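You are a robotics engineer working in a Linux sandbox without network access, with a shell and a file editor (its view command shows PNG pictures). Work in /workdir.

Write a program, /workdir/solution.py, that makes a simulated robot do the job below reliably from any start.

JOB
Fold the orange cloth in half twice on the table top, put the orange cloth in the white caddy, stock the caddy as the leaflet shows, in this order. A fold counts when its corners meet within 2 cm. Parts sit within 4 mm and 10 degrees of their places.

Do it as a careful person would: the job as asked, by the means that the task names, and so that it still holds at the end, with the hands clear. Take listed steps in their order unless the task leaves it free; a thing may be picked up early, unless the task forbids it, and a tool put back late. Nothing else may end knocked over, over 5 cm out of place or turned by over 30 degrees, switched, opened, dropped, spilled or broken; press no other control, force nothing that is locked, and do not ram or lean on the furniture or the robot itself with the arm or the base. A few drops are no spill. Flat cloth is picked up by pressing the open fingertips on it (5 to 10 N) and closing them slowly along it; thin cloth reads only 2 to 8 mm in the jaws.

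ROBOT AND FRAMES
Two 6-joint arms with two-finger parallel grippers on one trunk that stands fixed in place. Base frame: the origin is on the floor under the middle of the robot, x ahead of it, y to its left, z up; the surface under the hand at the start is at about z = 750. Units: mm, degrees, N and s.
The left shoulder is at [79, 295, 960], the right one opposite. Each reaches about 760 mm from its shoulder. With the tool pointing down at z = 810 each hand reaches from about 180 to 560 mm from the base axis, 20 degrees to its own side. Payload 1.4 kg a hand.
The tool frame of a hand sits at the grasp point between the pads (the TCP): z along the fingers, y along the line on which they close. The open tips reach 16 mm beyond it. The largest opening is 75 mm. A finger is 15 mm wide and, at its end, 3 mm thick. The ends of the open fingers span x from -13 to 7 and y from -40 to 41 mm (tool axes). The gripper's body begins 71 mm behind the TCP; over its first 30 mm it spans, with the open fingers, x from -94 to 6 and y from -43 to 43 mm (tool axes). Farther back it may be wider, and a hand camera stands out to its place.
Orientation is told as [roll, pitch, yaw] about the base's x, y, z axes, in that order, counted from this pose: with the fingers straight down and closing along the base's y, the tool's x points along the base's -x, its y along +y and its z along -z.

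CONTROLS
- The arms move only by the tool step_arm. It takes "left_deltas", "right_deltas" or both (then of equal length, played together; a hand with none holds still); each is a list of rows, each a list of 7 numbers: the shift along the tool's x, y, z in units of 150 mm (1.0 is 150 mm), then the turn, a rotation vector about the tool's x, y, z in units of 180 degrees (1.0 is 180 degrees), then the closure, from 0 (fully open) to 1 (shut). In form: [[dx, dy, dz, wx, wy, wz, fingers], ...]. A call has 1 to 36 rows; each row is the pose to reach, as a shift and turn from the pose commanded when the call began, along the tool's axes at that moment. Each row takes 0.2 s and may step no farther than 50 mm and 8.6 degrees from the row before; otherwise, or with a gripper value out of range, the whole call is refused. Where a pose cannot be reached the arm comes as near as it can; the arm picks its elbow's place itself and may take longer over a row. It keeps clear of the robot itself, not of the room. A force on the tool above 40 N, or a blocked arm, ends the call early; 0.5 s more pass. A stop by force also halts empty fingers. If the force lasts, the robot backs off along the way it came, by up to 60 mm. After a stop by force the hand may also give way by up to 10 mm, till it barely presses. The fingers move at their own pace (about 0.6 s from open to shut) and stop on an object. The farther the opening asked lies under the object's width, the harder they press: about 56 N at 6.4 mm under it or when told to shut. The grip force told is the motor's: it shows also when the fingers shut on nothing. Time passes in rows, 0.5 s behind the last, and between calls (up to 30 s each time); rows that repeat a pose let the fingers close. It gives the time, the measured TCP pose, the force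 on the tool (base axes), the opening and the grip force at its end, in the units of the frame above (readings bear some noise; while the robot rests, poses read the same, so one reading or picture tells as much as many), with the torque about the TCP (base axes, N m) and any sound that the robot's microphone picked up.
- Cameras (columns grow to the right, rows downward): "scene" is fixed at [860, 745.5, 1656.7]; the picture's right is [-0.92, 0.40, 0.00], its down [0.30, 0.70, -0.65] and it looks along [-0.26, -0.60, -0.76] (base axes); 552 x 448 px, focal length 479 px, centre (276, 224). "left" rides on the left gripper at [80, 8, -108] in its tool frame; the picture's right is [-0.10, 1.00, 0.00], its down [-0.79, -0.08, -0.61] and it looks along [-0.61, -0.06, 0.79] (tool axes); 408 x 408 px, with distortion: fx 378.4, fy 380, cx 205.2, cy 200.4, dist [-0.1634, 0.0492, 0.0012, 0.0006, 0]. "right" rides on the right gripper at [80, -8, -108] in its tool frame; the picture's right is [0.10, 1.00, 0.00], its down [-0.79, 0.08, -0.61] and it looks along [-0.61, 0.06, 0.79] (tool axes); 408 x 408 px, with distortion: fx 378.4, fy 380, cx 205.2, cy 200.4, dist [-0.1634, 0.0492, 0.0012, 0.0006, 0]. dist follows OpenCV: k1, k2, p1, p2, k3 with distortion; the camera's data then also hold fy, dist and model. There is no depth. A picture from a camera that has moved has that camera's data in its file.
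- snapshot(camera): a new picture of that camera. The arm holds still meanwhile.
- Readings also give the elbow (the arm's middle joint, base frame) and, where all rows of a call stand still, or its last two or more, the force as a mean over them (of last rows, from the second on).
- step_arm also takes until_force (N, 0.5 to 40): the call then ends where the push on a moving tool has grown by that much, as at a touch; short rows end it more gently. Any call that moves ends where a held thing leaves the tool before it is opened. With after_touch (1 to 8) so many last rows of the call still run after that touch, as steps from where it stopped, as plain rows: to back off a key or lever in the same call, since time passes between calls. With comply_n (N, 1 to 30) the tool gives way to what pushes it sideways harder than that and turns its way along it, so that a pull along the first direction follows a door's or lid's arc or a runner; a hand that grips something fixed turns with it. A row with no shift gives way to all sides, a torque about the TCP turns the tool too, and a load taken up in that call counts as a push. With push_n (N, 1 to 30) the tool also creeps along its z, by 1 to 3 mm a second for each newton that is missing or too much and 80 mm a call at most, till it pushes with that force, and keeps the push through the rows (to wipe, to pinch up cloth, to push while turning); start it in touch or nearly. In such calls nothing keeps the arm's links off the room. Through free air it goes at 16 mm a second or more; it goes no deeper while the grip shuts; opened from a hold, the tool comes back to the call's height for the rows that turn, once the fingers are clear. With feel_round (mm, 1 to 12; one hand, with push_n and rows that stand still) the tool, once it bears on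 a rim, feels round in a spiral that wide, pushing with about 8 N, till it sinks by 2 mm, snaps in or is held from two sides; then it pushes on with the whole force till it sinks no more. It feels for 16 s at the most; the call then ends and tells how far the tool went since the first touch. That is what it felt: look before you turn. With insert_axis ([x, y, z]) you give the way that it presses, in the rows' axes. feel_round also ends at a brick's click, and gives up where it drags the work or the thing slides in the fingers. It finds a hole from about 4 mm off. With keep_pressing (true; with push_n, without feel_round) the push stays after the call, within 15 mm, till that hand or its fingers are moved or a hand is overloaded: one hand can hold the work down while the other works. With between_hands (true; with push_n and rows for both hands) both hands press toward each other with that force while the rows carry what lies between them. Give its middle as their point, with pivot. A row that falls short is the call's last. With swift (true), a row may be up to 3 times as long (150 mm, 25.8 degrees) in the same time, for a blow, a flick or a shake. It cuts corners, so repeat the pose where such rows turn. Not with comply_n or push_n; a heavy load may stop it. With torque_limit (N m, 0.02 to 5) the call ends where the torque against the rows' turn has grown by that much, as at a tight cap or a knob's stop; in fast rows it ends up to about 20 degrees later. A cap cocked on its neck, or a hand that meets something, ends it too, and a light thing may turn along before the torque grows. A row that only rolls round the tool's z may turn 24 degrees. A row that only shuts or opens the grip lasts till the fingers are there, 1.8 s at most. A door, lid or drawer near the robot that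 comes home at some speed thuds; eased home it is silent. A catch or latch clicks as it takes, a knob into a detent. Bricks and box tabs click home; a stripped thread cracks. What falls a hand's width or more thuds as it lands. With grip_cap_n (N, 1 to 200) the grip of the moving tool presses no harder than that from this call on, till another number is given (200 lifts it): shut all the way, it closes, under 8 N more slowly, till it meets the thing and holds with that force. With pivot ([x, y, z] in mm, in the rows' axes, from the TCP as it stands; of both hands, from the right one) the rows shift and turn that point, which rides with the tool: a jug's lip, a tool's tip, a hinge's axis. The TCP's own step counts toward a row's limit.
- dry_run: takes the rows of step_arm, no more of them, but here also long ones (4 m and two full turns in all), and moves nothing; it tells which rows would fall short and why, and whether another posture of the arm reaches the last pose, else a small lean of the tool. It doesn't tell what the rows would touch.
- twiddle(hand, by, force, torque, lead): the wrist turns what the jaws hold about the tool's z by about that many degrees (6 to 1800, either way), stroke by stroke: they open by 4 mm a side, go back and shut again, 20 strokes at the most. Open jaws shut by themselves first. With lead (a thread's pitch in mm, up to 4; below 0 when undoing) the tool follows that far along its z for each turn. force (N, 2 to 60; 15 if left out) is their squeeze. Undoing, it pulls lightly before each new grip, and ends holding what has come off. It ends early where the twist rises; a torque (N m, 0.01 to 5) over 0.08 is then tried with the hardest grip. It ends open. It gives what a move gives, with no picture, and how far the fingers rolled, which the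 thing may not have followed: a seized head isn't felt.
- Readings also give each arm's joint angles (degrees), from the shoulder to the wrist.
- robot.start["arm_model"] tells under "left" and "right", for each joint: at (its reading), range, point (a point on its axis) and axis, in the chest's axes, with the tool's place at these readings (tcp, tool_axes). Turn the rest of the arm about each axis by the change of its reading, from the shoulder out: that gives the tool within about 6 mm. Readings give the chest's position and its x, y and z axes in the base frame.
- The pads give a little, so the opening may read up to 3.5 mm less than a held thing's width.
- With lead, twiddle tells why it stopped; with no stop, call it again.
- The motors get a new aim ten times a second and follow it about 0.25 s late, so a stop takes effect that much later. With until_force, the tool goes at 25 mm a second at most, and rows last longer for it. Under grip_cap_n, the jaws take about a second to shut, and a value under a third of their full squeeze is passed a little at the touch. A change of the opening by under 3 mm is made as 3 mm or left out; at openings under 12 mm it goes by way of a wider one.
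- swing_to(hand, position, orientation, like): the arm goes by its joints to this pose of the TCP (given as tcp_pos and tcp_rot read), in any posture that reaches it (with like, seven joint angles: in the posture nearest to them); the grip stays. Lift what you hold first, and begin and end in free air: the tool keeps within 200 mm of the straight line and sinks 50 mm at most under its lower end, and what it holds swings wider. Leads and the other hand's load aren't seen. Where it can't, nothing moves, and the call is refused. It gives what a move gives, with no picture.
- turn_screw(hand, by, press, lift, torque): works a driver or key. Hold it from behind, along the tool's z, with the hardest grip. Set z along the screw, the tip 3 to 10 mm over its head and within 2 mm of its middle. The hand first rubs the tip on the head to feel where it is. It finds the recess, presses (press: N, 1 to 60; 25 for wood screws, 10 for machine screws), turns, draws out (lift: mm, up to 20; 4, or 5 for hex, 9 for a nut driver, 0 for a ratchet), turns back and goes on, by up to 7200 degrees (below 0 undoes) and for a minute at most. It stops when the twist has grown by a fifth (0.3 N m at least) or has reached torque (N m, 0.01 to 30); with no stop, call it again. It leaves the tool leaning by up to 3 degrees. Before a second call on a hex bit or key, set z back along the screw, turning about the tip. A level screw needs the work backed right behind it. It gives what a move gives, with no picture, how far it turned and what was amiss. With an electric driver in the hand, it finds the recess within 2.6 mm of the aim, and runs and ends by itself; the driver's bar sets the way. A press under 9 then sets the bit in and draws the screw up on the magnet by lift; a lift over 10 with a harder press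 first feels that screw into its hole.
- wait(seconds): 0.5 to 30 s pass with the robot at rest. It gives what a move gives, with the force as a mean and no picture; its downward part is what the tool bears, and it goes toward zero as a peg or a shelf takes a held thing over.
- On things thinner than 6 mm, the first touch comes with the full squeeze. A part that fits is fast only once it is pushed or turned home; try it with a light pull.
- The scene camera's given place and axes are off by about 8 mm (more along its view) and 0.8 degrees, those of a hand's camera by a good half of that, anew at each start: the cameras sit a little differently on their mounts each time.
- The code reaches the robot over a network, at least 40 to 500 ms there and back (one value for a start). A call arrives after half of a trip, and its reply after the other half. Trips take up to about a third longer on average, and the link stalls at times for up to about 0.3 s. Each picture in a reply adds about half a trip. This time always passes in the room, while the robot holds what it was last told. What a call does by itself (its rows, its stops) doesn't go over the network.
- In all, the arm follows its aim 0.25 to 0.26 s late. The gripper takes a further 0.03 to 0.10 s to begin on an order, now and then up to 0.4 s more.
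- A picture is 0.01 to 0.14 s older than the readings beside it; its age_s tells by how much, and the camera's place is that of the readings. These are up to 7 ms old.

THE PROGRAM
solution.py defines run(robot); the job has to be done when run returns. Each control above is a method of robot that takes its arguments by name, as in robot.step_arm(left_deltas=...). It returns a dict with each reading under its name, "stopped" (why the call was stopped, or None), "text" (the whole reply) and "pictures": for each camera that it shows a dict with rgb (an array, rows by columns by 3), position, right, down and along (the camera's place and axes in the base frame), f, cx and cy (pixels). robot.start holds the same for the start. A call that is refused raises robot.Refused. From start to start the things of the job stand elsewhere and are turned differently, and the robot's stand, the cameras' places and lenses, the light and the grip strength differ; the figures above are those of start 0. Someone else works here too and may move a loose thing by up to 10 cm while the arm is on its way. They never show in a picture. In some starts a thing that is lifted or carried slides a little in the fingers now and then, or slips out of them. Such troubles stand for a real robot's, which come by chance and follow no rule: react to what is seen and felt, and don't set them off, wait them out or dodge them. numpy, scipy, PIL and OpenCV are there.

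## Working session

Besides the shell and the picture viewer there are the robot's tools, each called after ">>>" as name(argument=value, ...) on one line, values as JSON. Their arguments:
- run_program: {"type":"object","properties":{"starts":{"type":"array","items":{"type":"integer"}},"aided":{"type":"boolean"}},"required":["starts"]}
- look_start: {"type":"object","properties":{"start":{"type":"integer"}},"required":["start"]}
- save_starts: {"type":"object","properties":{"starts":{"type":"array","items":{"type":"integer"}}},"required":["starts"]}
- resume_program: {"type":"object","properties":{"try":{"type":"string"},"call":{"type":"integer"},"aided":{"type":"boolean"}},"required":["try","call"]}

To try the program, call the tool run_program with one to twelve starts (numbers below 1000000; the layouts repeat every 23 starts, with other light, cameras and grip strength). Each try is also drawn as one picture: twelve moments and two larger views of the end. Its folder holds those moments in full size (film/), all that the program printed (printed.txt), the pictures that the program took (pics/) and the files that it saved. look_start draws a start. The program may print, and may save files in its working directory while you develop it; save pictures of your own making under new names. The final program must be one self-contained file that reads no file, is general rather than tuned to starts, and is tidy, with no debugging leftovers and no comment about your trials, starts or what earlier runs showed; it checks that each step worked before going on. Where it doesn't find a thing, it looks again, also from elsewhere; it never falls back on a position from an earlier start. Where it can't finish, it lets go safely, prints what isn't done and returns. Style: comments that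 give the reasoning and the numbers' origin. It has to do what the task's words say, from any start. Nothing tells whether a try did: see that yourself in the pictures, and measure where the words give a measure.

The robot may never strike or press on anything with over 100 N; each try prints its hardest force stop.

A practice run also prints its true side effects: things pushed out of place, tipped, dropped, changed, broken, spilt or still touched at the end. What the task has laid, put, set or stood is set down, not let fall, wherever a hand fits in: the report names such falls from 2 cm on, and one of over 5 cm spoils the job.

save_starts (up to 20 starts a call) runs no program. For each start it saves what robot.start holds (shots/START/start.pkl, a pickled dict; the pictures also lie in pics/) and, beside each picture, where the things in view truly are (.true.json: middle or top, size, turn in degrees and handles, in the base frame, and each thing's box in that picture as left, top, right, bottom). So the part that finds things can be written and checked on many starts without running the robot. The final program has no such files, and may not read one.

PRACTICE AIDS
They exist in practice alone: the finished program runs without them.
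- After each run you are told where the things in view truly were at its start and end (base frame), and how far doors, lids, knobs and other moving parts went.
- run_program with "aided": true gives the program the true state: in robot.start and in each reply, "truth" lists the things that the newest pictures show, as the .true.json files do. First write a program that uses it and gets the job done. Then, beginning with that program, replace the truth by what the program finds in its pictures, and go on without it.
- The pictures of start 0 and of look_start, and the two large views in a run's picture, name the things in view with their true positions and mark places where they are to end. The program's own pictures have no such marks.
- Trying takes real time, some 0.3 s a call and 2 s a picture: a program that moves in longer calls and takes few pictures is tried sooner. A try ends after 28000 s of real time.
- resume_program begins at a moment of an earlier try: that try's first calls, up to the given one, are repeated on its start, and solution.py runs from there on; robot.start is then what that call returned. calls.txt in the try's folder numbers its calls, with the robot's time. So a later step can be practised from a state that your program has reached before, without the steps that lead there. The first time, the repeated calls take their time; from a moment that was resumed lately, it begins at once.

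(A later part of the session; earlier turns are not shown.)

```bash
cd /workdir; cat src/25_shape.py src/30_view.py
```

```text
# ------------------------------------------------------------------ keeping clear

# The hand as balls (x, y, z, radius) in tool axes, after pictures of it. For a finger, y counts
# outward from its pad.
FINGER_BALLS = np.array([(x, out, z, r) for z, out, r, xs in (
    (13, 1.5, 3, (-2, 4)), (0, 2, 4, (-13, -4, 4)), (-15, 3, 5, (-22, -9, 4)), (-32, 5, 7, (-32, -14, 4)),
    (-50, 9, 10, (-55, -35, -15, 3)), (-61, 12, 12, (-92, -72, -50, -25, 0))) for x in xs], float)
BODY_BALLS = np.array([*[(x, y, -78, 16) for x in (-80, -44, -8) for y in (-30, 0, 30)],
                       *[(-44, 0, z, 31) for z in (-105, -135, -165, -185)], (-82, 0, -100, 25),
                       *[(x, 0, -108, 8) for x in (0, 20, 40, 60)], (80, 0, -108, 24)], float)
TIP_BALLS = 10    # so many of the first balls are the fingers' ends
FINGERTIPS = vec(2, 0, 16)


def body(side, pose, gap):
    """The hand and its forearm as balls in the base frame."""
    finger = FINGER_BALLS + vec(0, gap / 2, 0, 0)
    hand = np.vstack([np.stack([finger, finger * vec(1, -1, 1, 1)], 1).reshape(-1, 4), BODY_BALLS])
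    q = inverse(side, pose)
    pitch = np.radians([q[1:4].sum(), q[1] + q[2] - FOREARM_BEND])
    last_link, forearm = np.outer(np.sin(pitch), toward(q[0])) + np.outer(np.cos(pitch), Z)
    wrist = pose[0] + pose[1] @ WRIST_IN_TOOL
    arm = [wrist - WRIST_LINK * last_link * 0.6, *(wrist - WRIST_LINK * last_link - np.outer(np.arange(0, 260, 50), forearm))]
    return np.vstack([np.c_[pose[0] + hand[:, :3] @ pose[1].T, hand[:, 3]], np.c_[arm, np.full(len(arm), 40)]])


def clearance(balls, others):
    """For each ball, the air between it and the nearest of the others."""
    return (cdist(balls[:, :3], others[:, :3]) - others[:, 3]).min(1) - balls[:, 3]


class Room:
    """What the hands keep clear of: the table, and the things on it as balls. Its frame has its origin
    on the table's near edge, x along that edge to the right and y into the table."""

    def __init__(self):
        self.frame, self.things = None, np.zeros((0, 4))

    def at(self, x, y, z=0.0):
        return self.frame[0] + self.frame[1] @ vec(x, y, z)

    def local(self, points):
        return (points - self.frame[0]) @ self.frame[1]

    def off_table(self, balls):
        above = balls[:, 2] - TABLE_Z
        if self.frame is not None:
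            before = -self.local(balls[:, :3])[:, 1]
            above = np.where(np.minimum(before, above) > 0, np.hypot(before, above), np.maximum(before, above))
        return above - balls[:, 3]

    def off_things(self, balls):
        return clearance(balls, self.things) if len(self.things) else np.full(len(balls), 100.0)


def placed(point, axes, anchor=FINGERTIPS):
    """The pose with these axes that brings `anchor` (tool axes) to `point`."""
    return point - axes @ anchor, axes


def misfits(arm, pose, gap, room, spare=6):
    """By how much a pose comes too near to the joints' limits, the table and the things on it."""
    q, balls = arm.joints(pose), body(arm.side, pose, gap)
    return np.maximum(0, np.r_[spare - np.minimum(q - JOINT_LOW, JOINT_HIGH - q),
                               (6 - room.off_table(balls[TIP_BALLS:])) / 2, (12 - room.off_things(balls)) / 4])


def strain(arm, poses, gap, room):
    return sum((misfits(arm, pose, gap, room) ** 2).sum() for pose in poses)


def contrive(wishes, room, anchor=FINGERTIPS, firmness=(1, 1, 1), like=None, spare=6):
    """Turns each hand as little as need be, about its anchor, so that it is within reach and clear of the
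    room and of the other hand. A wish is (point, axes, opening) by arm; firmness
    tells how unwelcome a turn about each of the tool's axes is. Returns the poses by arm and a cost."""
    def poses(x):
        return {arm: placed(point, axes @ turn(change), anchor)
                for (arm, (point, axes, _)), change in zip(wishes.items(), x.reshape(-1, 3))}

    def misses(x):
        tried = poses(x)
        out = [(x.reshape(-1, 3) * firmness).ravel() / 30]
        out += [misfits(arm, pose, wishes[arm][2], room, spare) for arm, pose in tried.items()]
        if len(tried) == 2:
            # The robot goes by its readings, and refuses moves from about 45 mm on.
            bodies = [body(arm.side, forward(arm.side, arm.joints(pose)), 0) for arm, pose in tried.items()]
            out.append(np.maximum(55 - clearance(*bodies), 0) / 4)
        return np.concatenate(out)

    start = np.concatenate([turn_of(wish[1].T @ like[arm][1]) if like else np.zeros(3) for arm, wish in wishes.items()])
    fit = least_squares(lambda step: misses(start + step), 0 * start, x_scale=10, ftol=1e-3, max_nfev=30)
    return poses(start + fit.x), 2 * fit.cost

# ------------------------------------------------------------------ pictures

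def pick(image, spots):
    """The image's values at fractional pixel places (..., 2); zero outside it."""
    flat = spots.reshape(-1, 2).astype(np.float32)
    grid = np.vstack([flat, np.zeros((-len(flat) % 1000, 2), np.float32)]).reshape(-1, 1000, 2)
    values = cv2.remap(image, grid, None, cv2.INTER_LINEAR, borderMode=cv2.BORDER_CONSTANT)
    return values.reshape(-1, *image.shape[2:])[:len(flat)].reshape(*spots.shape[:-1], *image.shape[2:])


def slopes(image, blur):
    smooth = cv2.GaussianBlur(image, (0, 0), blur)
    return cv2.Sobel(smooth, -1, 1, 0) / 8, cv2.Sobel(smooth, -1, 0, 1) / 8


def nudged(pose, change):
    """A pose shifted by change[:3] and turned by change[3:], both in the axes it is told in."""
    return pose[0] + change[:3], turn(change[3:]) @ pose[1]


def compose(a, b):
    return a[0] + a[1] @ b[0], a[1] @ b[1]


def relative(a, b):
    """Pose b as seen from pose a."""
    return a[1].T @ (b[0] - a[0]), a[1].T @ b[1]


def jacobian(function, x, step=1e-3):
    here = function(x)
    return here, np.stack([(function(x + step * e) - here) / step for e in np.eye(len(x))], -1)


class View:
    """A picture, its lens and the pose of its camera (axes: right, down, along)."""

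    def __init__(self, picture):
        self.rgb = np.asarray(picture["rgb"])
        # The root makes edges in dark and in bright parts count alike.
        self.tone = np.sqrt(self.rgb.astype(np.float32) + 4)
        self.size = vec(*self.rgb.shape[1::-1])
        self.focal = vec(picture["f"], picture.get("fy", picture["f"]))
        self.centre = vec(picture["cx"], picture["cy"])
        self.dist = vec(*picture.get("dist", np.zeros(5)))
        self.pose = vec(*picture["position"]), np.array([picture[k] for k in ("right", "down", "along")], float).T
        self.clear = np.ones(self.rgb.shape[:2], np.float32)    # 0 where the hand is in the way

    def project(self, points, pose=None):
        place, axes = pose or self.pose
        p = (points - place) @ axes
        x, y = np.moveaxis(p[..., :2] / np.maximum(p[..., 2:], 1e-3), -1, 0)
        x, y = np.clip(x, -1.2, 1.2), np.clip(y, -1.2, 1.2)      # the lens model holds only near the picture
        k1, k2, p1, p2 = self.dist[:4]
        r2 = x * x + y * y
        gain = 1 + k1 * r2 + k2 * r2 * r2
        return np.stack([x * gain + 2 * p1 * x * y + p2 * (r2 + 2 * x * x),
                         y * gain + p1 * (r2 + 2 * y * y) + 2 * p2 * x * y], -1) * self.focal + self.centre

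    def rays(self, spots):
        ideal = (np.asarray(spots, float).reshape(-1, 1, 2) - self.centre) / self.focal
        flat = cv2.undistortPoints(ideal, np.eye(3), self.dist)[:, 0]
        return unit(np.c_[flat, np.ones(len(flat))] @ self.pose[1].T)

    def on_level(self, spots, z):
        rays = self.rays(spots)
        return self.pose[0] + rays * ((z - self.pose[0][2]) / np.minimum(rays[:, 2], -0.02))[:, None]

    def shows(self, spots):
        return pick(self.clear, spots) > 0.99

    def across(self, points, tangents, pose=None):
        """Where edge points lie in the picture, and the unit steps across their edges there."""
        spots = self.project(points, pose)
        along = unit(self.project(points + 0.1 * tangents, pose) - spots)
        return spots, np.c_[along[:, 1], -along[:, 0]]

    def edges(self, image, spots, steps, reach, strength):
        """The strongest edge within `reach` pixels of each spot, and a weight from 0 to 1 for it.
        `strength` rates the image's slope along the step; 1 stands for a clear edge."""
        offsets = np.arange(-reach - 0.5, reach + 0.51, 0.25)
        profile = pick(image, spots[:, None] + steps[:, None] * offsets[:, None])
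        rating = strength(profile[:, 4:] - profile[:, :-4])
        best = rating.argmax(1)
        found = spots + steps * offsets[best + 2][:, None]
        inside = (best > 0) & (best < rating.shape[1] - 1) & self.shows(found - 2 * steps) & self.shows(found + 2 * steps)
        return found, np.clip(rating.max(1), 0, 1) * inside


def robust_fit(misses, x, scale, prior=None, rounds=4):
    """Gauss-Newton with Cauchy weights. Returns x, the last misses and the information matrix."""
    for _ in range(rounds):
        miss, slope = jacobian(misses, x)
        weight = 1 / (1 + (miss / scale) ** 2)
        information = slope.T @ (slope * weight[:, None]) + 1e-6 * np.eye(len(x))
        pull = slope.T @ (weight * miss)
        if prior is not None:
            middle, spread = prior
            information, pull = information + np.diag(spread ** -2.0), pull + (x - middle) * spread ** -2.0
        x = x - np.linalg.solve(information, pull)
    return x, misses(x), information


# One finger's outline as the hand camera sees it, in tool axes; y counts outward from its pad.
FINGER_OUTLINE = vec((13, 17, -50), (9.5, 6, -14), (7, 2.7, 16), (7, 0, 16), (-4, 0, 16), (-18, 0, 0),
                     (-29.5, 0, -18), (-40.3, 0, -35))


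def finger_outlines(gap):
    return [(FINGER_OUTLINE + gap / 2 * Y) * vec(1, side, 1) for side in (-1, 1)]


def stated_mount(robot, side):
    """The camera's pose in the tool frame as the robot states it."""
    tool_pose = vec(*robot.start[side + "_tcp_pos"]), from_rpy(robot.start[side + "_tcp_rot"])
    place, axes = relative(tool_pose, View(robot.start["pictures"][side]).pose)
    return place, Rotation.from_matrix(axes).as_matrix()


def true_mount(views, mount):
    """The camera's pose in the tool frame, from the outline of the open fingers in its pictures."""
    points, tangents = [], []
    for outline in finger_outlines(FULL_GAP):
        for a, b, n, first in zip(outline[:-1], outline[1:], (8, 10, 1, 4, 5, 5, 5), (0.4, 0, 0, 0, 0, 0, 0)):
            points.append(a + (first + (1 - first) * (np.arange(n) + 0.5) / n)[:, None] * (b - a))
            tangents.append(np.tile(unit(b - a), (n, 1)))
    points, tangents = np.vstack(points), np.vstack(tangents)
    lens, (place, axes) = views[0], mount
    steps = lens.across(points, tangents, mount)[1]
    # The mount may be off by 12 mm sideways and twice that along the view: try a grid first.
    grid = np.stack(np.meshgrid(np.arange(-12, 13.0), np.arange(-12, 13.0), np.arange(-24, 25.0, 2)), -1).reshape(-1, 3)
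    tried = lens.project(points - (grid @ axes.T)[:, None], mount)
    score = 0
    for view in views[:3]:
        du, dv = slopes(view.tone, 2.0)
        score += np.minimum(norm(pick(du, tried) * steps[:, :1] + pick(dv, tried) * steps[:, 1:]), 0.5).sum(1)
    x = np.r_[axes @ grid[score.argmax()], 0, 0, 0]
    images = [cv2.GaussianBlur(view.tone, (0, 0), 0.9) for view in views]
    for reach in (4, 2.5, 2):
        spots, steps = lens.across(points, tangents, nudged(mount, x))
        found, weight = map(np.array, zip(*[lens.edges(image, spots, steps, reach, lambda d: norm(d) / 0.6)
                                            for image in images]))
        x = robust_fit(lambda x: (((lens.project(points, nudged(mount, x)) - found) * steps).sum(-1) * weight).ravel(),
                       x, 0.7, (np.zeros(6), np.r_[[20] * 3, [0.3 / np.sqrt(len(views))] * 3]))[0]
    return nudged(mount, x)


def hide_hand(view, mount, gap):
    """Marks the fingers and the gripper's body as not clear."""
    hidden = np.zeros(view.clear.shape, np.uint8)
    for outline, side in zip(finger_outlines(gap), (-1, 1)):
        ring = np.vstack([(13, side * (gap / 2 + 24), -66), outline, (-58, side * gap / 2, -62), (13, side * gap / 2, -66)])
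        ring = np.vstack([np.linspace(a, b, 5) for a, b in zip(ring[:-1], ring[1:])])
        cv2.fillPoly(hidden, [view.project(ring, mount).round().astype(np.int32)], 1)
    hidden[int(view.project(vec(8, 0, -60), mount)[1]) - 10:] = 1
    view.clear = 1 - cv2.dilate(hidden, np.ones((7, 7))).astype(np.float32)
```

```bash
cd /workdir; cat src/40_caddy.py src/50_survey.py
```

```text
# ------------------------------------------------------------------ the caddy

# Measured in its pictures. Origin: on the table under the tray's middle; y points to the holes.
CADDY_HALF, TRAY_BACK, BLOCK_FRONT, BLOCK_BACK = 125.0, -97.0, 98.0, 154.0
TRAY_FLOOR, TRAY_RIM, BLOCK_TOP = 4.0, 22.0, 36.0
HOLE_X, HOLE_Y, CHAMFER = (-95.7, -46.7, 4.2, 60.1, 104.0), 126.2, 2.6
HOLE_RADII = (15.8, 18.4, 18.4, 6.2, 6.7)


def flat_pose(spot):
    """The pose of something that stands on the table at spot = (x, y, yaw)."""
    return at_height(spot, TABLE_Z), turn(spot[2] * Z)


def caddy_edges(eye):
    """Points on the caddy's outline and in its holes as seen from `eye`, with their tangents. The
    white side is always on the same hand of the tangent."""
    points, outward = [], []

    def ridge(a, b, face1, face2, rounding, n):
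        p = np.linspace(a, b, n) - rounding * (face1 + face2)
        d1, d2 = (eye - p) @ face1, (eye - p) @ face2
        normal = unit(abs(d2)[:, None] * face1 + abs(d1)[:, None] * face2)
        outline = (d1 * d2 < 0) & (np.minimum(abs(d1), abs(d2)) > 6)    # just one face is seen
        points.append((p + rounding * normal)[outline])
        outward.append(normal[outline])

    for z_tray, z_block, face, rounding in ((0, 0, -Z, 3.5), (TRAY_RIM, BLOCK_TOP, Z, 1.8)):
        for s in (-1, 1):
            x = s * CADDY_HALF
            ridge((x, TRAY_BACK + 14, z_tray), (x, BLOCK_FRONT - 30, z_tray), s * X, face, rounding, 14)
            ridge((x, BLOCK_FRONT + 6, z_block), (x, BLOCK_BACK - 4, z_block), s * X, face, 0, 5)
        ridge((14 - CADDY_HALF, TRAY_BACK, z_tray), (CADDY_HALF - 14, TRAY_BACK, z_tray), -Y, face, rounding, 20)
        ridge((4 - CADDY_HALF, BLOCK_BACK, z_block), (CADDY_HALF - 4, BLOCK_BACK, z_block), Y, face, 0, 20)
    for s in (-1, 1):
        ridge((s * CADDY_HALF, BLOCK_BACK, 4), (s * CADDY_HALF, BLOCK_BACK, BLOCK_TOP - 4), s * X, Y, 0, 3)
    for x, radius in zip(HOLE_X, HOLE_RADII):
        middle = vec(x, HOLE_Y, BLOCK_TOP)
        out = np.array([toward(a) for a in np.arange(0, 360, 18 if radius > 10 else 36)])
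        rims = [(radius, -CHAMFER), (radius + CHAMFER, 0)]
        for (r, z), (other_r, other_z) in (rims, rims[::-1]):    # each rim counts where it is seen inside the other
            p = middle + r * out + z * Z
            sight = eye - p
            seen = norm((p + sight * ((other_z - z) / sight[:, 2:]) - middle)[:, :2]) < other_r
            normal = unit(np.cross(np.cross(Z, out), sight))
            points.append(p[seen])
            outward.append((-np.sign((normal * out).sum(1))[:, None] * normal)[seen])
    points = np.vstack(points)
    return points, unit(np.cross(np.vstack(outward), points - eye))


def spot_caddy(view):
    """A rough (x, y, yaw) of the caddy from a white square with holes in the picture, and its score."""
    cell = 6.0
    xs, ys = np.arange(0, 1200, cell), np.arange(-900, 1000, cell)
    spots = view.project(np.stack([*np.meshgrid(xs, ys), np.full((len(ys), len(xs)), TABLE_Z + TRAY_RIM)], -1))
    seen = view.shows(spots)
    white = pick(cv2.GaussianBlur(view.tone.min(2), (0, 0), 1.0), spots)
    dark, bright = np.percentile(view.tone.min(2)[view.clear > 0], (30, 97))
    plan = (np.clip(3 * (white - dark) / (bright - dark) - 1.3, -1, 1) * seen).astype(np.float32)
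    half = 40
    grid = np.stack(np.meshgrid(*[np.arange(-half, half + 1) * cell] * 2), -1)
    best = (0.0, None)
    for yaw in np.arange(0, 360, 6.0):
        x, y = np.moveaxis(grid @ turn(yaw * Z)[:2, :2], -1, 0)
        beyond = np.maximum(abs(x) - CADDY_HALF, np.maximum(TRAY_BACK - y, y - BLOCK_BACK))
        hole = np.min([np.hypot(x - hx, y - HOLE_Y) - r for hx, r in zip(HOLE_X, HOLE_RADII)], 0) < 0
        parts = [(beyond < -3) & ~hole, (beyond > 9) & (beyond < 33), hole]
        mask = sum(weight * part / part.sum() for weight, part in zip((0.45, -0.45, -0.1), parts))
        _, score, _, (i, j) = cv2.minMaxLoc(cv2.filter2D(plan, -1, mask.astype(np.float32), borderType=cv2.BORDER_CONSTANT))
        if score > best[0]:
            best = score, vec(xs[i], ys[j], yaw)
    return best


def sight_caddy(view, eye, search):
    """The camera's pose in the caddy's frame from the caddy's edges, starting from the guess `eye`
    that may be off by `search` pixels. Returns it with its information matrix, or None."""
    white = view.tone.min(2)
    if search > 6:
        du, dv = [slope * view.clear for slope in slopes(white, 2.5)]
        shifts = np.stack(np.meshgrid(*[np.arange(-search, search + 1, 3.0)] * 2), -1).reshape(-1, 2)
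        points, tangents = caddy_edges(eye[0])
        best = (-np.inf, eye)
        for roll in np.linspace(-1, 1, 7) * search / 10:
            for nearer in np.linspace(-1, 1, 3) * search / 4:
                guess = compose(eye, (nearer * Z, turn(roll * Z)))
                spots, steps = view.across(points, tangents, guess)
                near = norm(spots - view.centre) < 300
                tried = spots[near] + shifts[:, None]
                score = np.clip(pick(du, tried) * steps[near, 0] + pick(dv, tried) * steps[near, 1], -0.1, 0.5).sum(1)
                if score.max() > best[0]:
                    u, v = np.degrees(shifts[score.argmax()] / view.focal)
                    best = score.max(), (guess[0], guess[1] @ turn(vec(v, -u, 0)))
        eye = best[1]
    image = cv2.GaussianBlur(white, (0, 0), 0.9)
    for reach in (8, 5, 3, 2):
        points, tangents = caddy_edges(eye[0])
        spots, steps = view.across(points, tangents, eye)
        found, weight = view.edges(image, spots, steps, reach, lambda d: d / 0.6)
        x, miss, information = robust_fit(lambda x: ((view.project(points, nudged(eye, x)) - found) * steps).sum(1) * weight,
                                          np.zeros(6), reach / 5, (np.zeros(6), np.r_[[10] * 3, [3] * 3]))
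        eye = nudged(eye, x)
    good = (weight > 0.4) & (abs(miss) < 0.7)
    if good.sum() < max(35, 0.45 * view.shows(spots).sum()):
        return None
    return eye, information / 0.5 ** 2    # an edge is found to half a pixel


# ------------------------------------------------------------------ knowing where the hands are

class Survey:
    """A Kalman filter over the flaws of both arms and the caddy's (x, y, yaw). The caddy stands level
    on the table and its shape is known, so each picture of it tells where that camera truly is."""

    def __init__(self, robot):
        self.robot = robot
        self.arms = {side: Arm(robot, side) for side in TURRET}
        self.mounts = {side: stated_mount(robot, side) for side in TURRET}
        n = len(FLAW_SIZES)
        self.slices = {"left": slice(0, n), "right": slice(n, 2 * n)}
        self.x = np.zeros(2 * n + 3)
        self.cov = np.diag(np.r_[FLAW_SIZES, FLAW_SIZES, 1, 1, 1] ** 2)

    @property
    def caddy(self):
        return flat_pose(self.x[-3:])

    def guess_caddy(self, spot):
        self.x[-3:] = spot
        self.cov[-3:], self.cov[:, -3:] = 0, 0
        self.cov[-3:, -3:] = np.diag(vec(40, 40, 10) ** 2)

    def camera(self, view, x):
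        return compose(flawed(view.side, view.q, x[self.slices[view.side]]), self.mounts[view.side])

    def update(self, view):
        """Brings a view's pose up to what is now known."""
        view.pose = self.camera(view, self.x)
        hide_hand(view, self.mounts[view.side], view.gap)
        return view

    def picture(self, arm):
        arm.rest()
        view = View(self.robot.snapshot(camera=arm.side)["pictures"][arm.side])
        view.side, view.q, view.gap = arm.side, arm.q - BACKLASH * arm.lead, arm.gap
        return self.update(view)

    def add(self, view, search):
        """Learns from the caddy in a view. Returns whether it was seen there."""
        def expected(x):
            return relative(flat_pose(x[-3:]), self.camera(view, x))

        sighting = sight_caddy(self.update(view), expected(self.x), search)
        if sighting is None:
            return False
        eye, information = sighting

        def misses(x):
            place, axes = expected(x)
            return np.r_[place - eye[0], turn_of(axes @ eye[1].T)]

        # What the model of the flaws leaves unexplained: about 0.7 mm and 0.1 degrees.
        noise = np.linalg.inv(information) + np.diag(np.repeat([0.7, 0.1], 3) ** 2)
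        x = self.x
        for _ in range(3):
            miss, slope = jacobian(misses, x)
            surprise = miss + slope @ (self.x - x)
            spread = np.linalg.inv(slope @ self.cov @ slope.T + noise)
            gain = self.cov @ slope.T @ spread
            x = self.x - gain @ surprise
        self.surprise = surprise @ spread @ surprise
        if self.surprise > 80:
            return False
        self.x, self.cov = x, self.cov - gain @ slope @ self.cov
        for side, arm in self.arms.items():
            arm.flaws = x[self.slices[side]]
        self.update(view)
        return True
```

```bash
cd /workdir; cat exp/dbg.py exp/common.py exp/cl.py exp/v.py exp/e12.py; cat mk.sh
```

```text
import pickle, os, time, sys
np.set_printoptions(suppress=True,precision=1,linewidth=200)
EXTRA={}; LOG=[]; JL=[]; _F=open('log.txt','w')
def log(*a): print(*a,file=_F,flush=True)
_drive=drive
def drive(paths,free=True,**o):
    qb={a:a.q for a in paths}; s=_drive(paths,free,**o)
    for a in paths: JL.append(dict(side=a.side,qb=qb[a],q=a.q,qc=inverse(a.side,a.command),lead=a.lead,F=a.force,T=a.reply[a.side+'_wrist_torque'],free=free and not s,qt=a.joints(paths[a][-1])))
    for a,p in paths.items():
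        log('go',a.side[0],p[-1][0],'e',a.pose[0]-p[-1][0],turn_of(a.pose[1]@p[-1][1].T),'F',a.force,'gap',a.gap,'t',a.reply['time_s'],s or '', extra(a.reply))
    return s
def extra(r): return ' '.join(l for l in r['text'].split('\n') if not l.startswith(('left_','right_','chest','time_s','stopped','truth','left joints','right joints')))[:300]
class Loc:
    def __init__(s,robot):
        for t in robot.start['truth']:
            if t['name']=='white caddy' and 'top' in t: s.A=turn(t['yaw']*Z); s.o=vec(*t['top'][:2],0); s.yaw=t['yaw']
    def __call__(s,x,y,z): return s.o+s.A@vec(x,y,z)
    def inv(s,p): return (np.array(p,float)-s.o)@s.A
def find(r,name):
    for t in r.get('truth',[]):
        if t['name']==name: return t
def snap(arm,cam=None):
    cam=cam or arm.side; r=arm.robot.snapshot(camera=cam); LOG.append((cam,dict(r),dict(arm.reply,lead=getattr(arm,'lead',None),pose=arm.pose,**{k:f() for k,f in EXTRA.items()}))); return r
def save(): pickle.dump(LOG,open('log.pkl','wb')); pickle.dump(JL,open('joints.pkl','wb'))
def lookpose(target,az,dist,tilt=0,roll=0):
    R=tool(az,tilt,roll); d=R@np.array([-.42,0,.907]); return np.array(target)-d*dist-R@np.array([80,0,-108]),R
TIP=FINGERTIPS
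def tip(a): return a.pose[0]+a.pose[1]@TIP
HOME={s:(vec(230,470*k,1000),tool(20*k,20)) for s,k in(('left',1),('right',-1))}
SIGHT=unit(vec(-.42,0,.907))
def looks(a,target,dist,tilt=0,da=0,roll=0,low=880):
    best=None
    for t in np.arange(-20,66,5.):
        for d in dist*np.array([1,1.15,1.3,1.5,1.8,2.1]):
            R=tool(a.bearing(target)+da,t,roll); p=target-R@(SIGHT*d+vec(80,0,-108))
            cost=abs(t-tilt)+(d/dist-1)*40
            if (best is None or cost<best[0]) and p[2]>low and a.room((p,R))>5: best=(cost,(p,R))
def trav(a,p,**k): return a.move(*a.arc(a.pose,p),**k)
START=int(os.getcwd().split('start')[-1]) if 'start' in os.getcwd() else int(os.environ.get('K',0))
class Exp:
    def __init__(s,robot):
        s.robot=robot; S=s.S=Survey(robot); s.A=S.arms; s.L,s.R=S.arms['left'],S.arms['right']; s.T=Loc(robot); log(os.getcwd())
        S.guess_caddy(vec(*s.T.o[:2],s.T.yaw))
        c=find(robot.start,'orange cloth'); s.key=tuple(int(x) for x in c['centre'][:2])
        C0=s.T.inv(c['own_corners']); d=C0-C0.mean(0); s.idx=[int(np.argmax(d[:,0]*a+d[:,1]*b)) for a,b in((-1,-1),(1,-1),(1,1),(-1,1))]
        for k,a in s.A.items(): a.swing(HOME[k])
        for k,a in s.A.items():
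            V=[]
            for dist,tilt,da,roll in((330,10,-15,25),(330,30,20,-30),(300,20,0,30)):
                p=looks(a,s.W(40,30,760),dist,tilt,da,roll,900)
                if p is None: continue
                trav(a,p); V.append(S.picture(a))
            S.mounts[k]=true_mount(V,S.mounts[k]); log('cal',k,[(S.add(v,48),round(S.surprise)) for v in V]); trav(a,HOME[k])
        log('caddy',S.x[-3:]-np.r_[s.T.o[:2],s.T.yaw]); s.ex,s.ey=S.caddy[1].T[:2]
        s.things=Room(); s.things.frame=(s.W(0,-170,750),S.caddy[1]); EXTRA.update(frame=lambda:s.things.frame,mounts=lambda:dict(S.mounts)); s.at=s.things.at; s.loc=s.things.local
        s.things.things=np.array([(*s.W(*s.T.inv([*t['centre'][:2],0])[:2],z),19) for t in robot.start['truth'] if t['name'] in('sealed blue spray','small refill bottle','small water bottle','orange funnel','neck brush') for z in np.linspace(765,max(765,2*t['centre'][2]-756-15),4)])
    def W(s,x,y,z): c=s.S.caddy; return at_height(c[0]+c[1]@vec(x,y,0),z)
    def inv(s,p): c=s.S.caddy; return (p-at_height(c[0],0))@c[1]
    def state(s,tag,a=None):
        r=snap(a or s.L,'scene'); c=find(r,'orange cloth')
        if c is None: c=find(snap(a or s.L),'orange cloth')
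        C=s.T.inv(c['own_corners'])[s.idx]
        t=(tag,C.round().astype(int).tolist(),c['top_z'],c['lies_open'],[round(norm(C[i]-C[j])) for i,j in((0,3),(1,2),(0,1),(2,3),(0,2),(1,3))]); log(*t)
        s.C=C
        if tag[0]=='F': print(tag,*t[2:],end=' | ')
        return [s.W(*c[:2],750) for c in C]
    def facing(s,a,p,closing):
        az=heading(closing)+90; return tool(az if abs(wrap(az-a.bearing(p)))<90 else az+180)
    def way(s,G,pts,speed,gap=5,firm=(1,1,1)):
        """G: arm->axes, pts: list of {arm:point}"""
        like={a:a.pose for a in G}; P={a:[] for a in G}
        for pt in pts:
            like,c=contrive({a:(pt[a],G[a],gap) for a in G},s.things,firmness=firm,like=like)
            log(' way',round(c,1),[(turn_of(G[a].T@like[a][1]).round(),round(a.room(like[a]))) for a in G])
            for a in G: P[a].append(like[a])
        return glide(P,speed,False)
    def pinch(s,W,gap,N=10,z=751.5,step=4):
        """W: arm->(point,axes)"""
        P,c=contrive({a:(at_height(p,z),R,gap) for a,(p,R) in W.items()},s.things,firmness=(12,.6,4),spare=10); log('pinch',c,[turn_of(W[a][1].T@P[a][1]) for a in W])
        G={a:P[a][1] for a in W}
        up=contrive({a:(at_height(p,885),G[a],gap) for a,(p,R) in W.items()},s.things)[0]
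        for a in W: trav(a,up[a],opening=gap)
        s.way(G,[{a:at_height(W[a][0],z+h) for a in W} for h in(80,35)],120,gap)
        glide({a:[placed(at_height(W[a][0],z+10),G[a])] for a in W},40); f0={a:a.force for a in W}
        glide({a:[P[a],a.leaning(P[a],TIP,-7*Z)] for a in W},30,False)
        for a in W: log('touch',a.force-f0[a],s.inv(tip(a))-s.inv(at_height(W[a][0],z)))
        def press(): glide({a:[a.leaning((at_height(P[a][0],a.pose[0][2]),G[a]),TIP,-N*Z)] for a in W},60,False)
        press()
        for a in W: log('press',a.force-f0[a],s.inv(tip(a))-s.inv(at_height(W[a][0],z))); snap(a)
        for k in range(4):
            st=grip({a:[*np.linspace(a.opening,min(10,a.opening),int(max(b.opening for b in W)/step)-1)[1:],0,0] for a in W})
            log('shut',[(a.gap,a.force[2],s.inv(tip(a))-s.inv(at_height(W[a][0],z))) for a in W],(st or '')[:60])
            if not st: break
            press()
        print([a.gap for a in W],end=' ')
        return G
    def view(s,a,tg,d=330):
        trav(a,looks(a,tg,d,-10),opening=75); a.rest(); snap(a)
class Cl(Exp):
    def st(s,tag,show=False):
        r=snap(s.L,'scene'); c=find(r,'orange cloth')
        if c is None: c=find(snap(s.L),'orange cloth')
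        C=s.T.inv(c['own_corners'])[s.idx]-vec(0,-170,750); s.C=C
        d=[round(norm(C[i]-C[j])) for i,j in((0,3),(1,2),(0,1),(2,3),(0,2),(1,3))]
        log('STATE',tag,len(LOG)-1,C.round().astype(int).tolist(),c['top_z'],d)
        if show: print(tag,d[:show],end=' | ')
        return C
    def pad(s,t,a,sg):
        n=vec(0,np.cos(np.radians(t)),np.sin(np.radians(t))); d=np.cos(np.radians(a))*vec(0,n[2],-n[1])+np.sin(np.radians(a))*X
        return s.things.frame[1]@np.c_[np.cross(sg*n,d),sg*n,d]
    def go(s,pts,speed,gap=5,firm=(1,1,1)):
        """pts: list of {arm:(local point,axes)}"""
        like={a:a.pose for a in pts[0]}; P={a:[] for a in pts[0]}
        for pt in pts:
            like,c=contrive({a:(s.at(*p),R,gap) for a,(p,R) in pt.items()},s.things,firmness=firm,like=like)
            log(' way',round(c,1),[(turn_of(pt[a][1].T@like[a][1]).round(),round(a.room(like[a]))) for a in pt])
            for a in pt: P[a].append(like[a])
        return glide(P,speed,False)
    def lt(s,a): return s.loc(tip(a))
    def drag(s,a,p,d,N=4):
        at=s.at; R=tool(a.bearing(at(*p)),10)
        P=contrive({a:(at(p[0],p[1],2),R,0)},s.things,spare=10)[0][a]; R=P[1]
        trav(a,contrive({a:(at(p[0],p[1],110),R,0)},s.things)[0][a],opening=0)
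        a.move(placed(at(p[0],p[1],40),R),placed(at(p[0],p[1],14),R),speed=100); f0=a.force
        a.move(P,a.leaning(P,TIP,-N*Z),speed=30,free=False); p0=s.lt(a); more=0*X
        for k in range(3):
            Q=placed(at(*(p0+d+more)[:2],2),R); a.move(a.leaning(Q,TIP,-N*Z),speed=40,free=False); e=at_height(p0+d-s.lt(a),0); log('dragged',p0-p,e,a.force-f0)
            if norm(e)<3: break
            more=more+e*.8
        e=s.lt(a); a.move(placed(at(e[0],e[1],18),R),placed(at(e[0],e[1],90),R),speed=80)
    def low(s,x,y,z,g,pad): return placed(s.at(x,y,z),s.pad(*pad),TIP-pad[2]*g/2*Y)
    def pads(s,a,x,a0,sides=(1,-1),t0=55):
        out=[]
        for sg in sides:
            for t in(35,40,45,50,55,60):
                for an in range(-30 if sg>0 else -60,61 if sg>0 else 31,10):
                    pad=(t,an,sg); out.append((strain(a,[s.low(x,y,z,g,pad) for y,z,g in((-45,-30,60),(-11,-16,46),(-2,1,8))],40,s.things)+((t-t0)/20)**2+((an-a0)/40)**2,pad))
        return sorted(out)
    def scoop(s,a,x,pad):
        R=s.pad(*pad); log('scoop',a.side,x,pad)
        trav(a,contrive({a:(s.at(x,-60,100),R,60)},s.things)[0][a],opening=66); dy=0
        for k in range(3):
            low=lambda y,z,g: s.low(x,y+dy,z,g,pad)
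            a.move(low(-45,-30,66),speed=120,opening=66); a.rest(); snap(a)
            a.move(low(-28,-32,66),low(-12,-30,66),speed=60)
            for y,z,g in((-10,-16,44),(-5,-5,22),(-2,1,9)): a.move(low(y,z,g),speed=40,opening=g)
            grip({a:[0,0]}); snap(a)
            log('scooped',a.gap,s.lt(a)); print('s',a.gap,end=' ')
            if a.gap<18: break
            grip({a:[50,50]}); dy-=5
        assert 1<a.gap<18
    def letgo(s,pads,g=20):
        P={a:a.pose for a in pads}; up={a:pads[a][2]*P[a][1][:,1] for a in pads}
        for a in pads: a.opening=g
        glide({a:[P[a],P[a]] for a in pads},50,False)
        for y,z in((-32,-6),(-55,25)): s.go([{a:(s.loc(P[a][0]+P[a][1]@TIP)+vec(0,y,z),P[a][1]) for a in pads}],50,g)
        for a in pads: a.rest(); snap(a)
    def inspect(s,tag,x,n=0,a=None,d=300):
        a=a or s.L; s.view(a,s.at(x,30,0),d); return s.st(tag,n)
    def fold1(s,over=20,tm=35,free=205):
        E=s; L,Rt,at=E.L,E.R,E.at
        C=E.inspect('start',280,d=380)
        for k in range(5):
            NL,NR,FR,FL=C; e=vec(over-hang(NL),over-hang(NR)); log('need',e)
            if abs(e).max()<6: break
            u=unit(at_height(NR-NL,0)); v=np.cross(Z,u); w=np.clip(.5+.9*(e[1]-e[0])/max(abs(e).max(),1)*np.sign(e.sum()),.15,.85)
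            d=e[0]+w*(e[1]-e[0]); p=NL+u*w*245+v*(over+14); p[1]=max(p[1],14); E.drag(L,at_height(p,0),-Y*d); C=E.inspect('dragged',280,d=380)
        print('d',k,end=' ')
        pads={L:E.pads(L,NL[0]+22,10)[0],Rt:E.pads(Rt,NR[0]-22,-10)[0]}; log(list(pads.values())); pads={a:p[1] for a,p in pads.items()}
        o={}
        for a,i,dx in((Rt,1,-22),(L,0,22)):
            E.scoop(a,C[i][0]+dx,pads[a]); c0=C[i]; C=E.st('scooped'); o[a]=C[i]-E.lt(a); log('in hand',o[a],c0[0]-E.lt(a)[0],hang(c0))
        span=245-o[Rt][0]+o[L][0]-2; xr=max(E.lt(Rt)[0]-15,362); xs={L:xr-span,Rt:xr}; Rs={a:E.pad(*pads[a]) for a in pads}; Rm={a:E.pad(tm,*pads[a][1:]) for a in pads}
        def go(prof,speed,R): return s.go([{a:(vec(xs[a],*f(a)),R[a]) for a in xs} for f in prof],speed)
        far={a:np.sqrt(free**2-85**2)-over for a in xs}
        s.go([{a:(E.lt(a)+vec(0,-10,40),Rs[a]) for a in xs}],60)
        for k in range(3):
            go([lambda a:(-45,200),lambda a:(-45,110)],110,Rm); s.st('hang')
            go([lambda a:(30,100),lambda a:(far[a],85)],90,Rm); s.st('swept')
            go([lambda a:(100,95),lambda a:(55,82),lambda a:(20,52)],70,Rs); C=s.st('back')
            for a in xs: a.rest(); snap(a)
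            h={L:hang(C[3]),Rt:hang(C[2])}; print('o',[round(x) for x in h.values()],end=' ')
            if max(abs(x-over) for x in h.values())<7: break
            for a in xs: far[a]+=np.clip(h[a]-over,-35,35)*.9
        dx=(C[3][0]+C[2][0]-(xs[L]+o[L][0]+xs[Rt]+o[Rt][0]))/2
        end={a:vec(xs[a]+dx,norm(o[a][1:])-h[a],7) for a in xs}
        s.go([{a:(end[a]+vec(0,y,z),Rs[a]) for a in Rs} for y,z in((4,16),(0,0))],50); s.st('laid')
        for a in Rs: snap(a)
        E.letgo(pads); trav(Rt,HOME['right'])
        return E.inspect('F1',xr-100,2)
    def fold2(s,C,h=100,ym=15,d=24):
        E=s; NL,NR,FR,FL=C; ends={1:(NR+FR)/2,-1:(NL+FL)/2}; opts=[]
        for a in(E.L,E.R):
            for sg in(1,-1):
                c0,p0=E.pads(a,ends[sg][0]-sg*d,-10*sg,(sg,))[0]; c1,p1=E.pads(a,ends[-sg][0]+sg*d,-p0[1],(-sg,))[0]
                opts.append((c0+c1+(sg>0)*.5,a.side,sg,p0,p1))
        log(sorted(opts)); _,side,sg,q0,q1=min(opts); a=E.A[side]; print(side[0],sg,end=' ')
        i,j=((1,2),(0,3))[::sg]; E.scoop(a,ends[sg][0]-sg*d,q0); C=E.st('scooped'); o=(C[i[0]]+C[i[1]])/2-E.lt(a); log('in hand',o,ends[sg][0]-E.lt(a)[0],hang(ends[sg]))
        B=(C[j[0]]+C[j[1]])/2; p0=E.lt(a); p1=vec(B[0]+o[0],norm(o[1:])-hang(B),12); pts=[]
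        for k in np.linspace(0,1,9)[1:]:
            w=np.sin(np.pi*k); p=p0+(p1-p0)*(.5-.5*np.cos(np.pi*k))+vec(0,ym*w,h*w); t=q0[0]+(q1[0]-q0[0])*k
            pts.append({a:(p,E.pad(t+(75-t)*w,q0[1]+(q1[1]-q0[1])*k,sg)@turn(-sg*180*k*Z))})
        E.go(pts[:4],70); E.st('mid'); E.go(pts[4:],70); E.st('laid'); snap(a); E.letgo({a:q1},24)
        if a is E.R: trav(a,HOME['right'])
        return E.inspect('F2',B[0]+sg*50,6,d=240),sg
    def transfer(s,C,sg,d=30,tr=35):
        E=s; c=C.mean(0); x=c[0]+sg*d; a=E.L; _,pad=E.pads(a,x,0)[0]; E.scoop(a,x,pad); E.st('scooped'); R=E.pad(*pad); xt=75 if sg<0 else 10
        E.go([{a:(vec(*p),R)} for p in((x,0,30),(x,10,130),(xt,150,130))],120); E.st('carried')
        R=E.pad(45,*pad[1:]); E.go([{a:(vec(*p),R)} for p in((xt,160,90),(xt,145,50),(xt,120,14))],60); E.st('laid'); snap(a)
        R=E.pad(tr,*pad[1:]); pad=(tr,*pad[1:]); a.move(s.low(xt,118,8,20,pad),opening=20,speed=40,free=False); E.st('open')
        E.go([{a:(vec(*p),R)} for p in((xt,108,22),(xt,98,50),(xt,90,110))],50,20)
        s.view(a,s.at(xt+sg*30,140,0),240); return s.st('F3',6)
def hang(c): return -c[1] if c[1]>-3 else np.hypot(c[1],min(c[2]-3,0))*(1+.25*min(1,abs(min(c[2]-3,0))/40)*(abs(c[1])>8))
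VAR=[('two',45,0,0),('one',45,0,0),('RL',55,100,10),('LR',55,100,10),('RL',55,70,40),('LR',55,115,50)]
def run(robot):
  try:
    E=Cl(robot); C=E.fold1(); C,sg=E.fold2(C); E.transfer(C,sg)
  except (AssertionError,Trouble) as e: print('stop',e)
  finally: save()
#!/bin/bash
# mk.sh exp/file.py : solution = all modules + debug helpers + experiment
cat src/[1-5]*.py exp/dbg.py exp/common.py exp/cl.py exp/v.py $1 > solution.py
```

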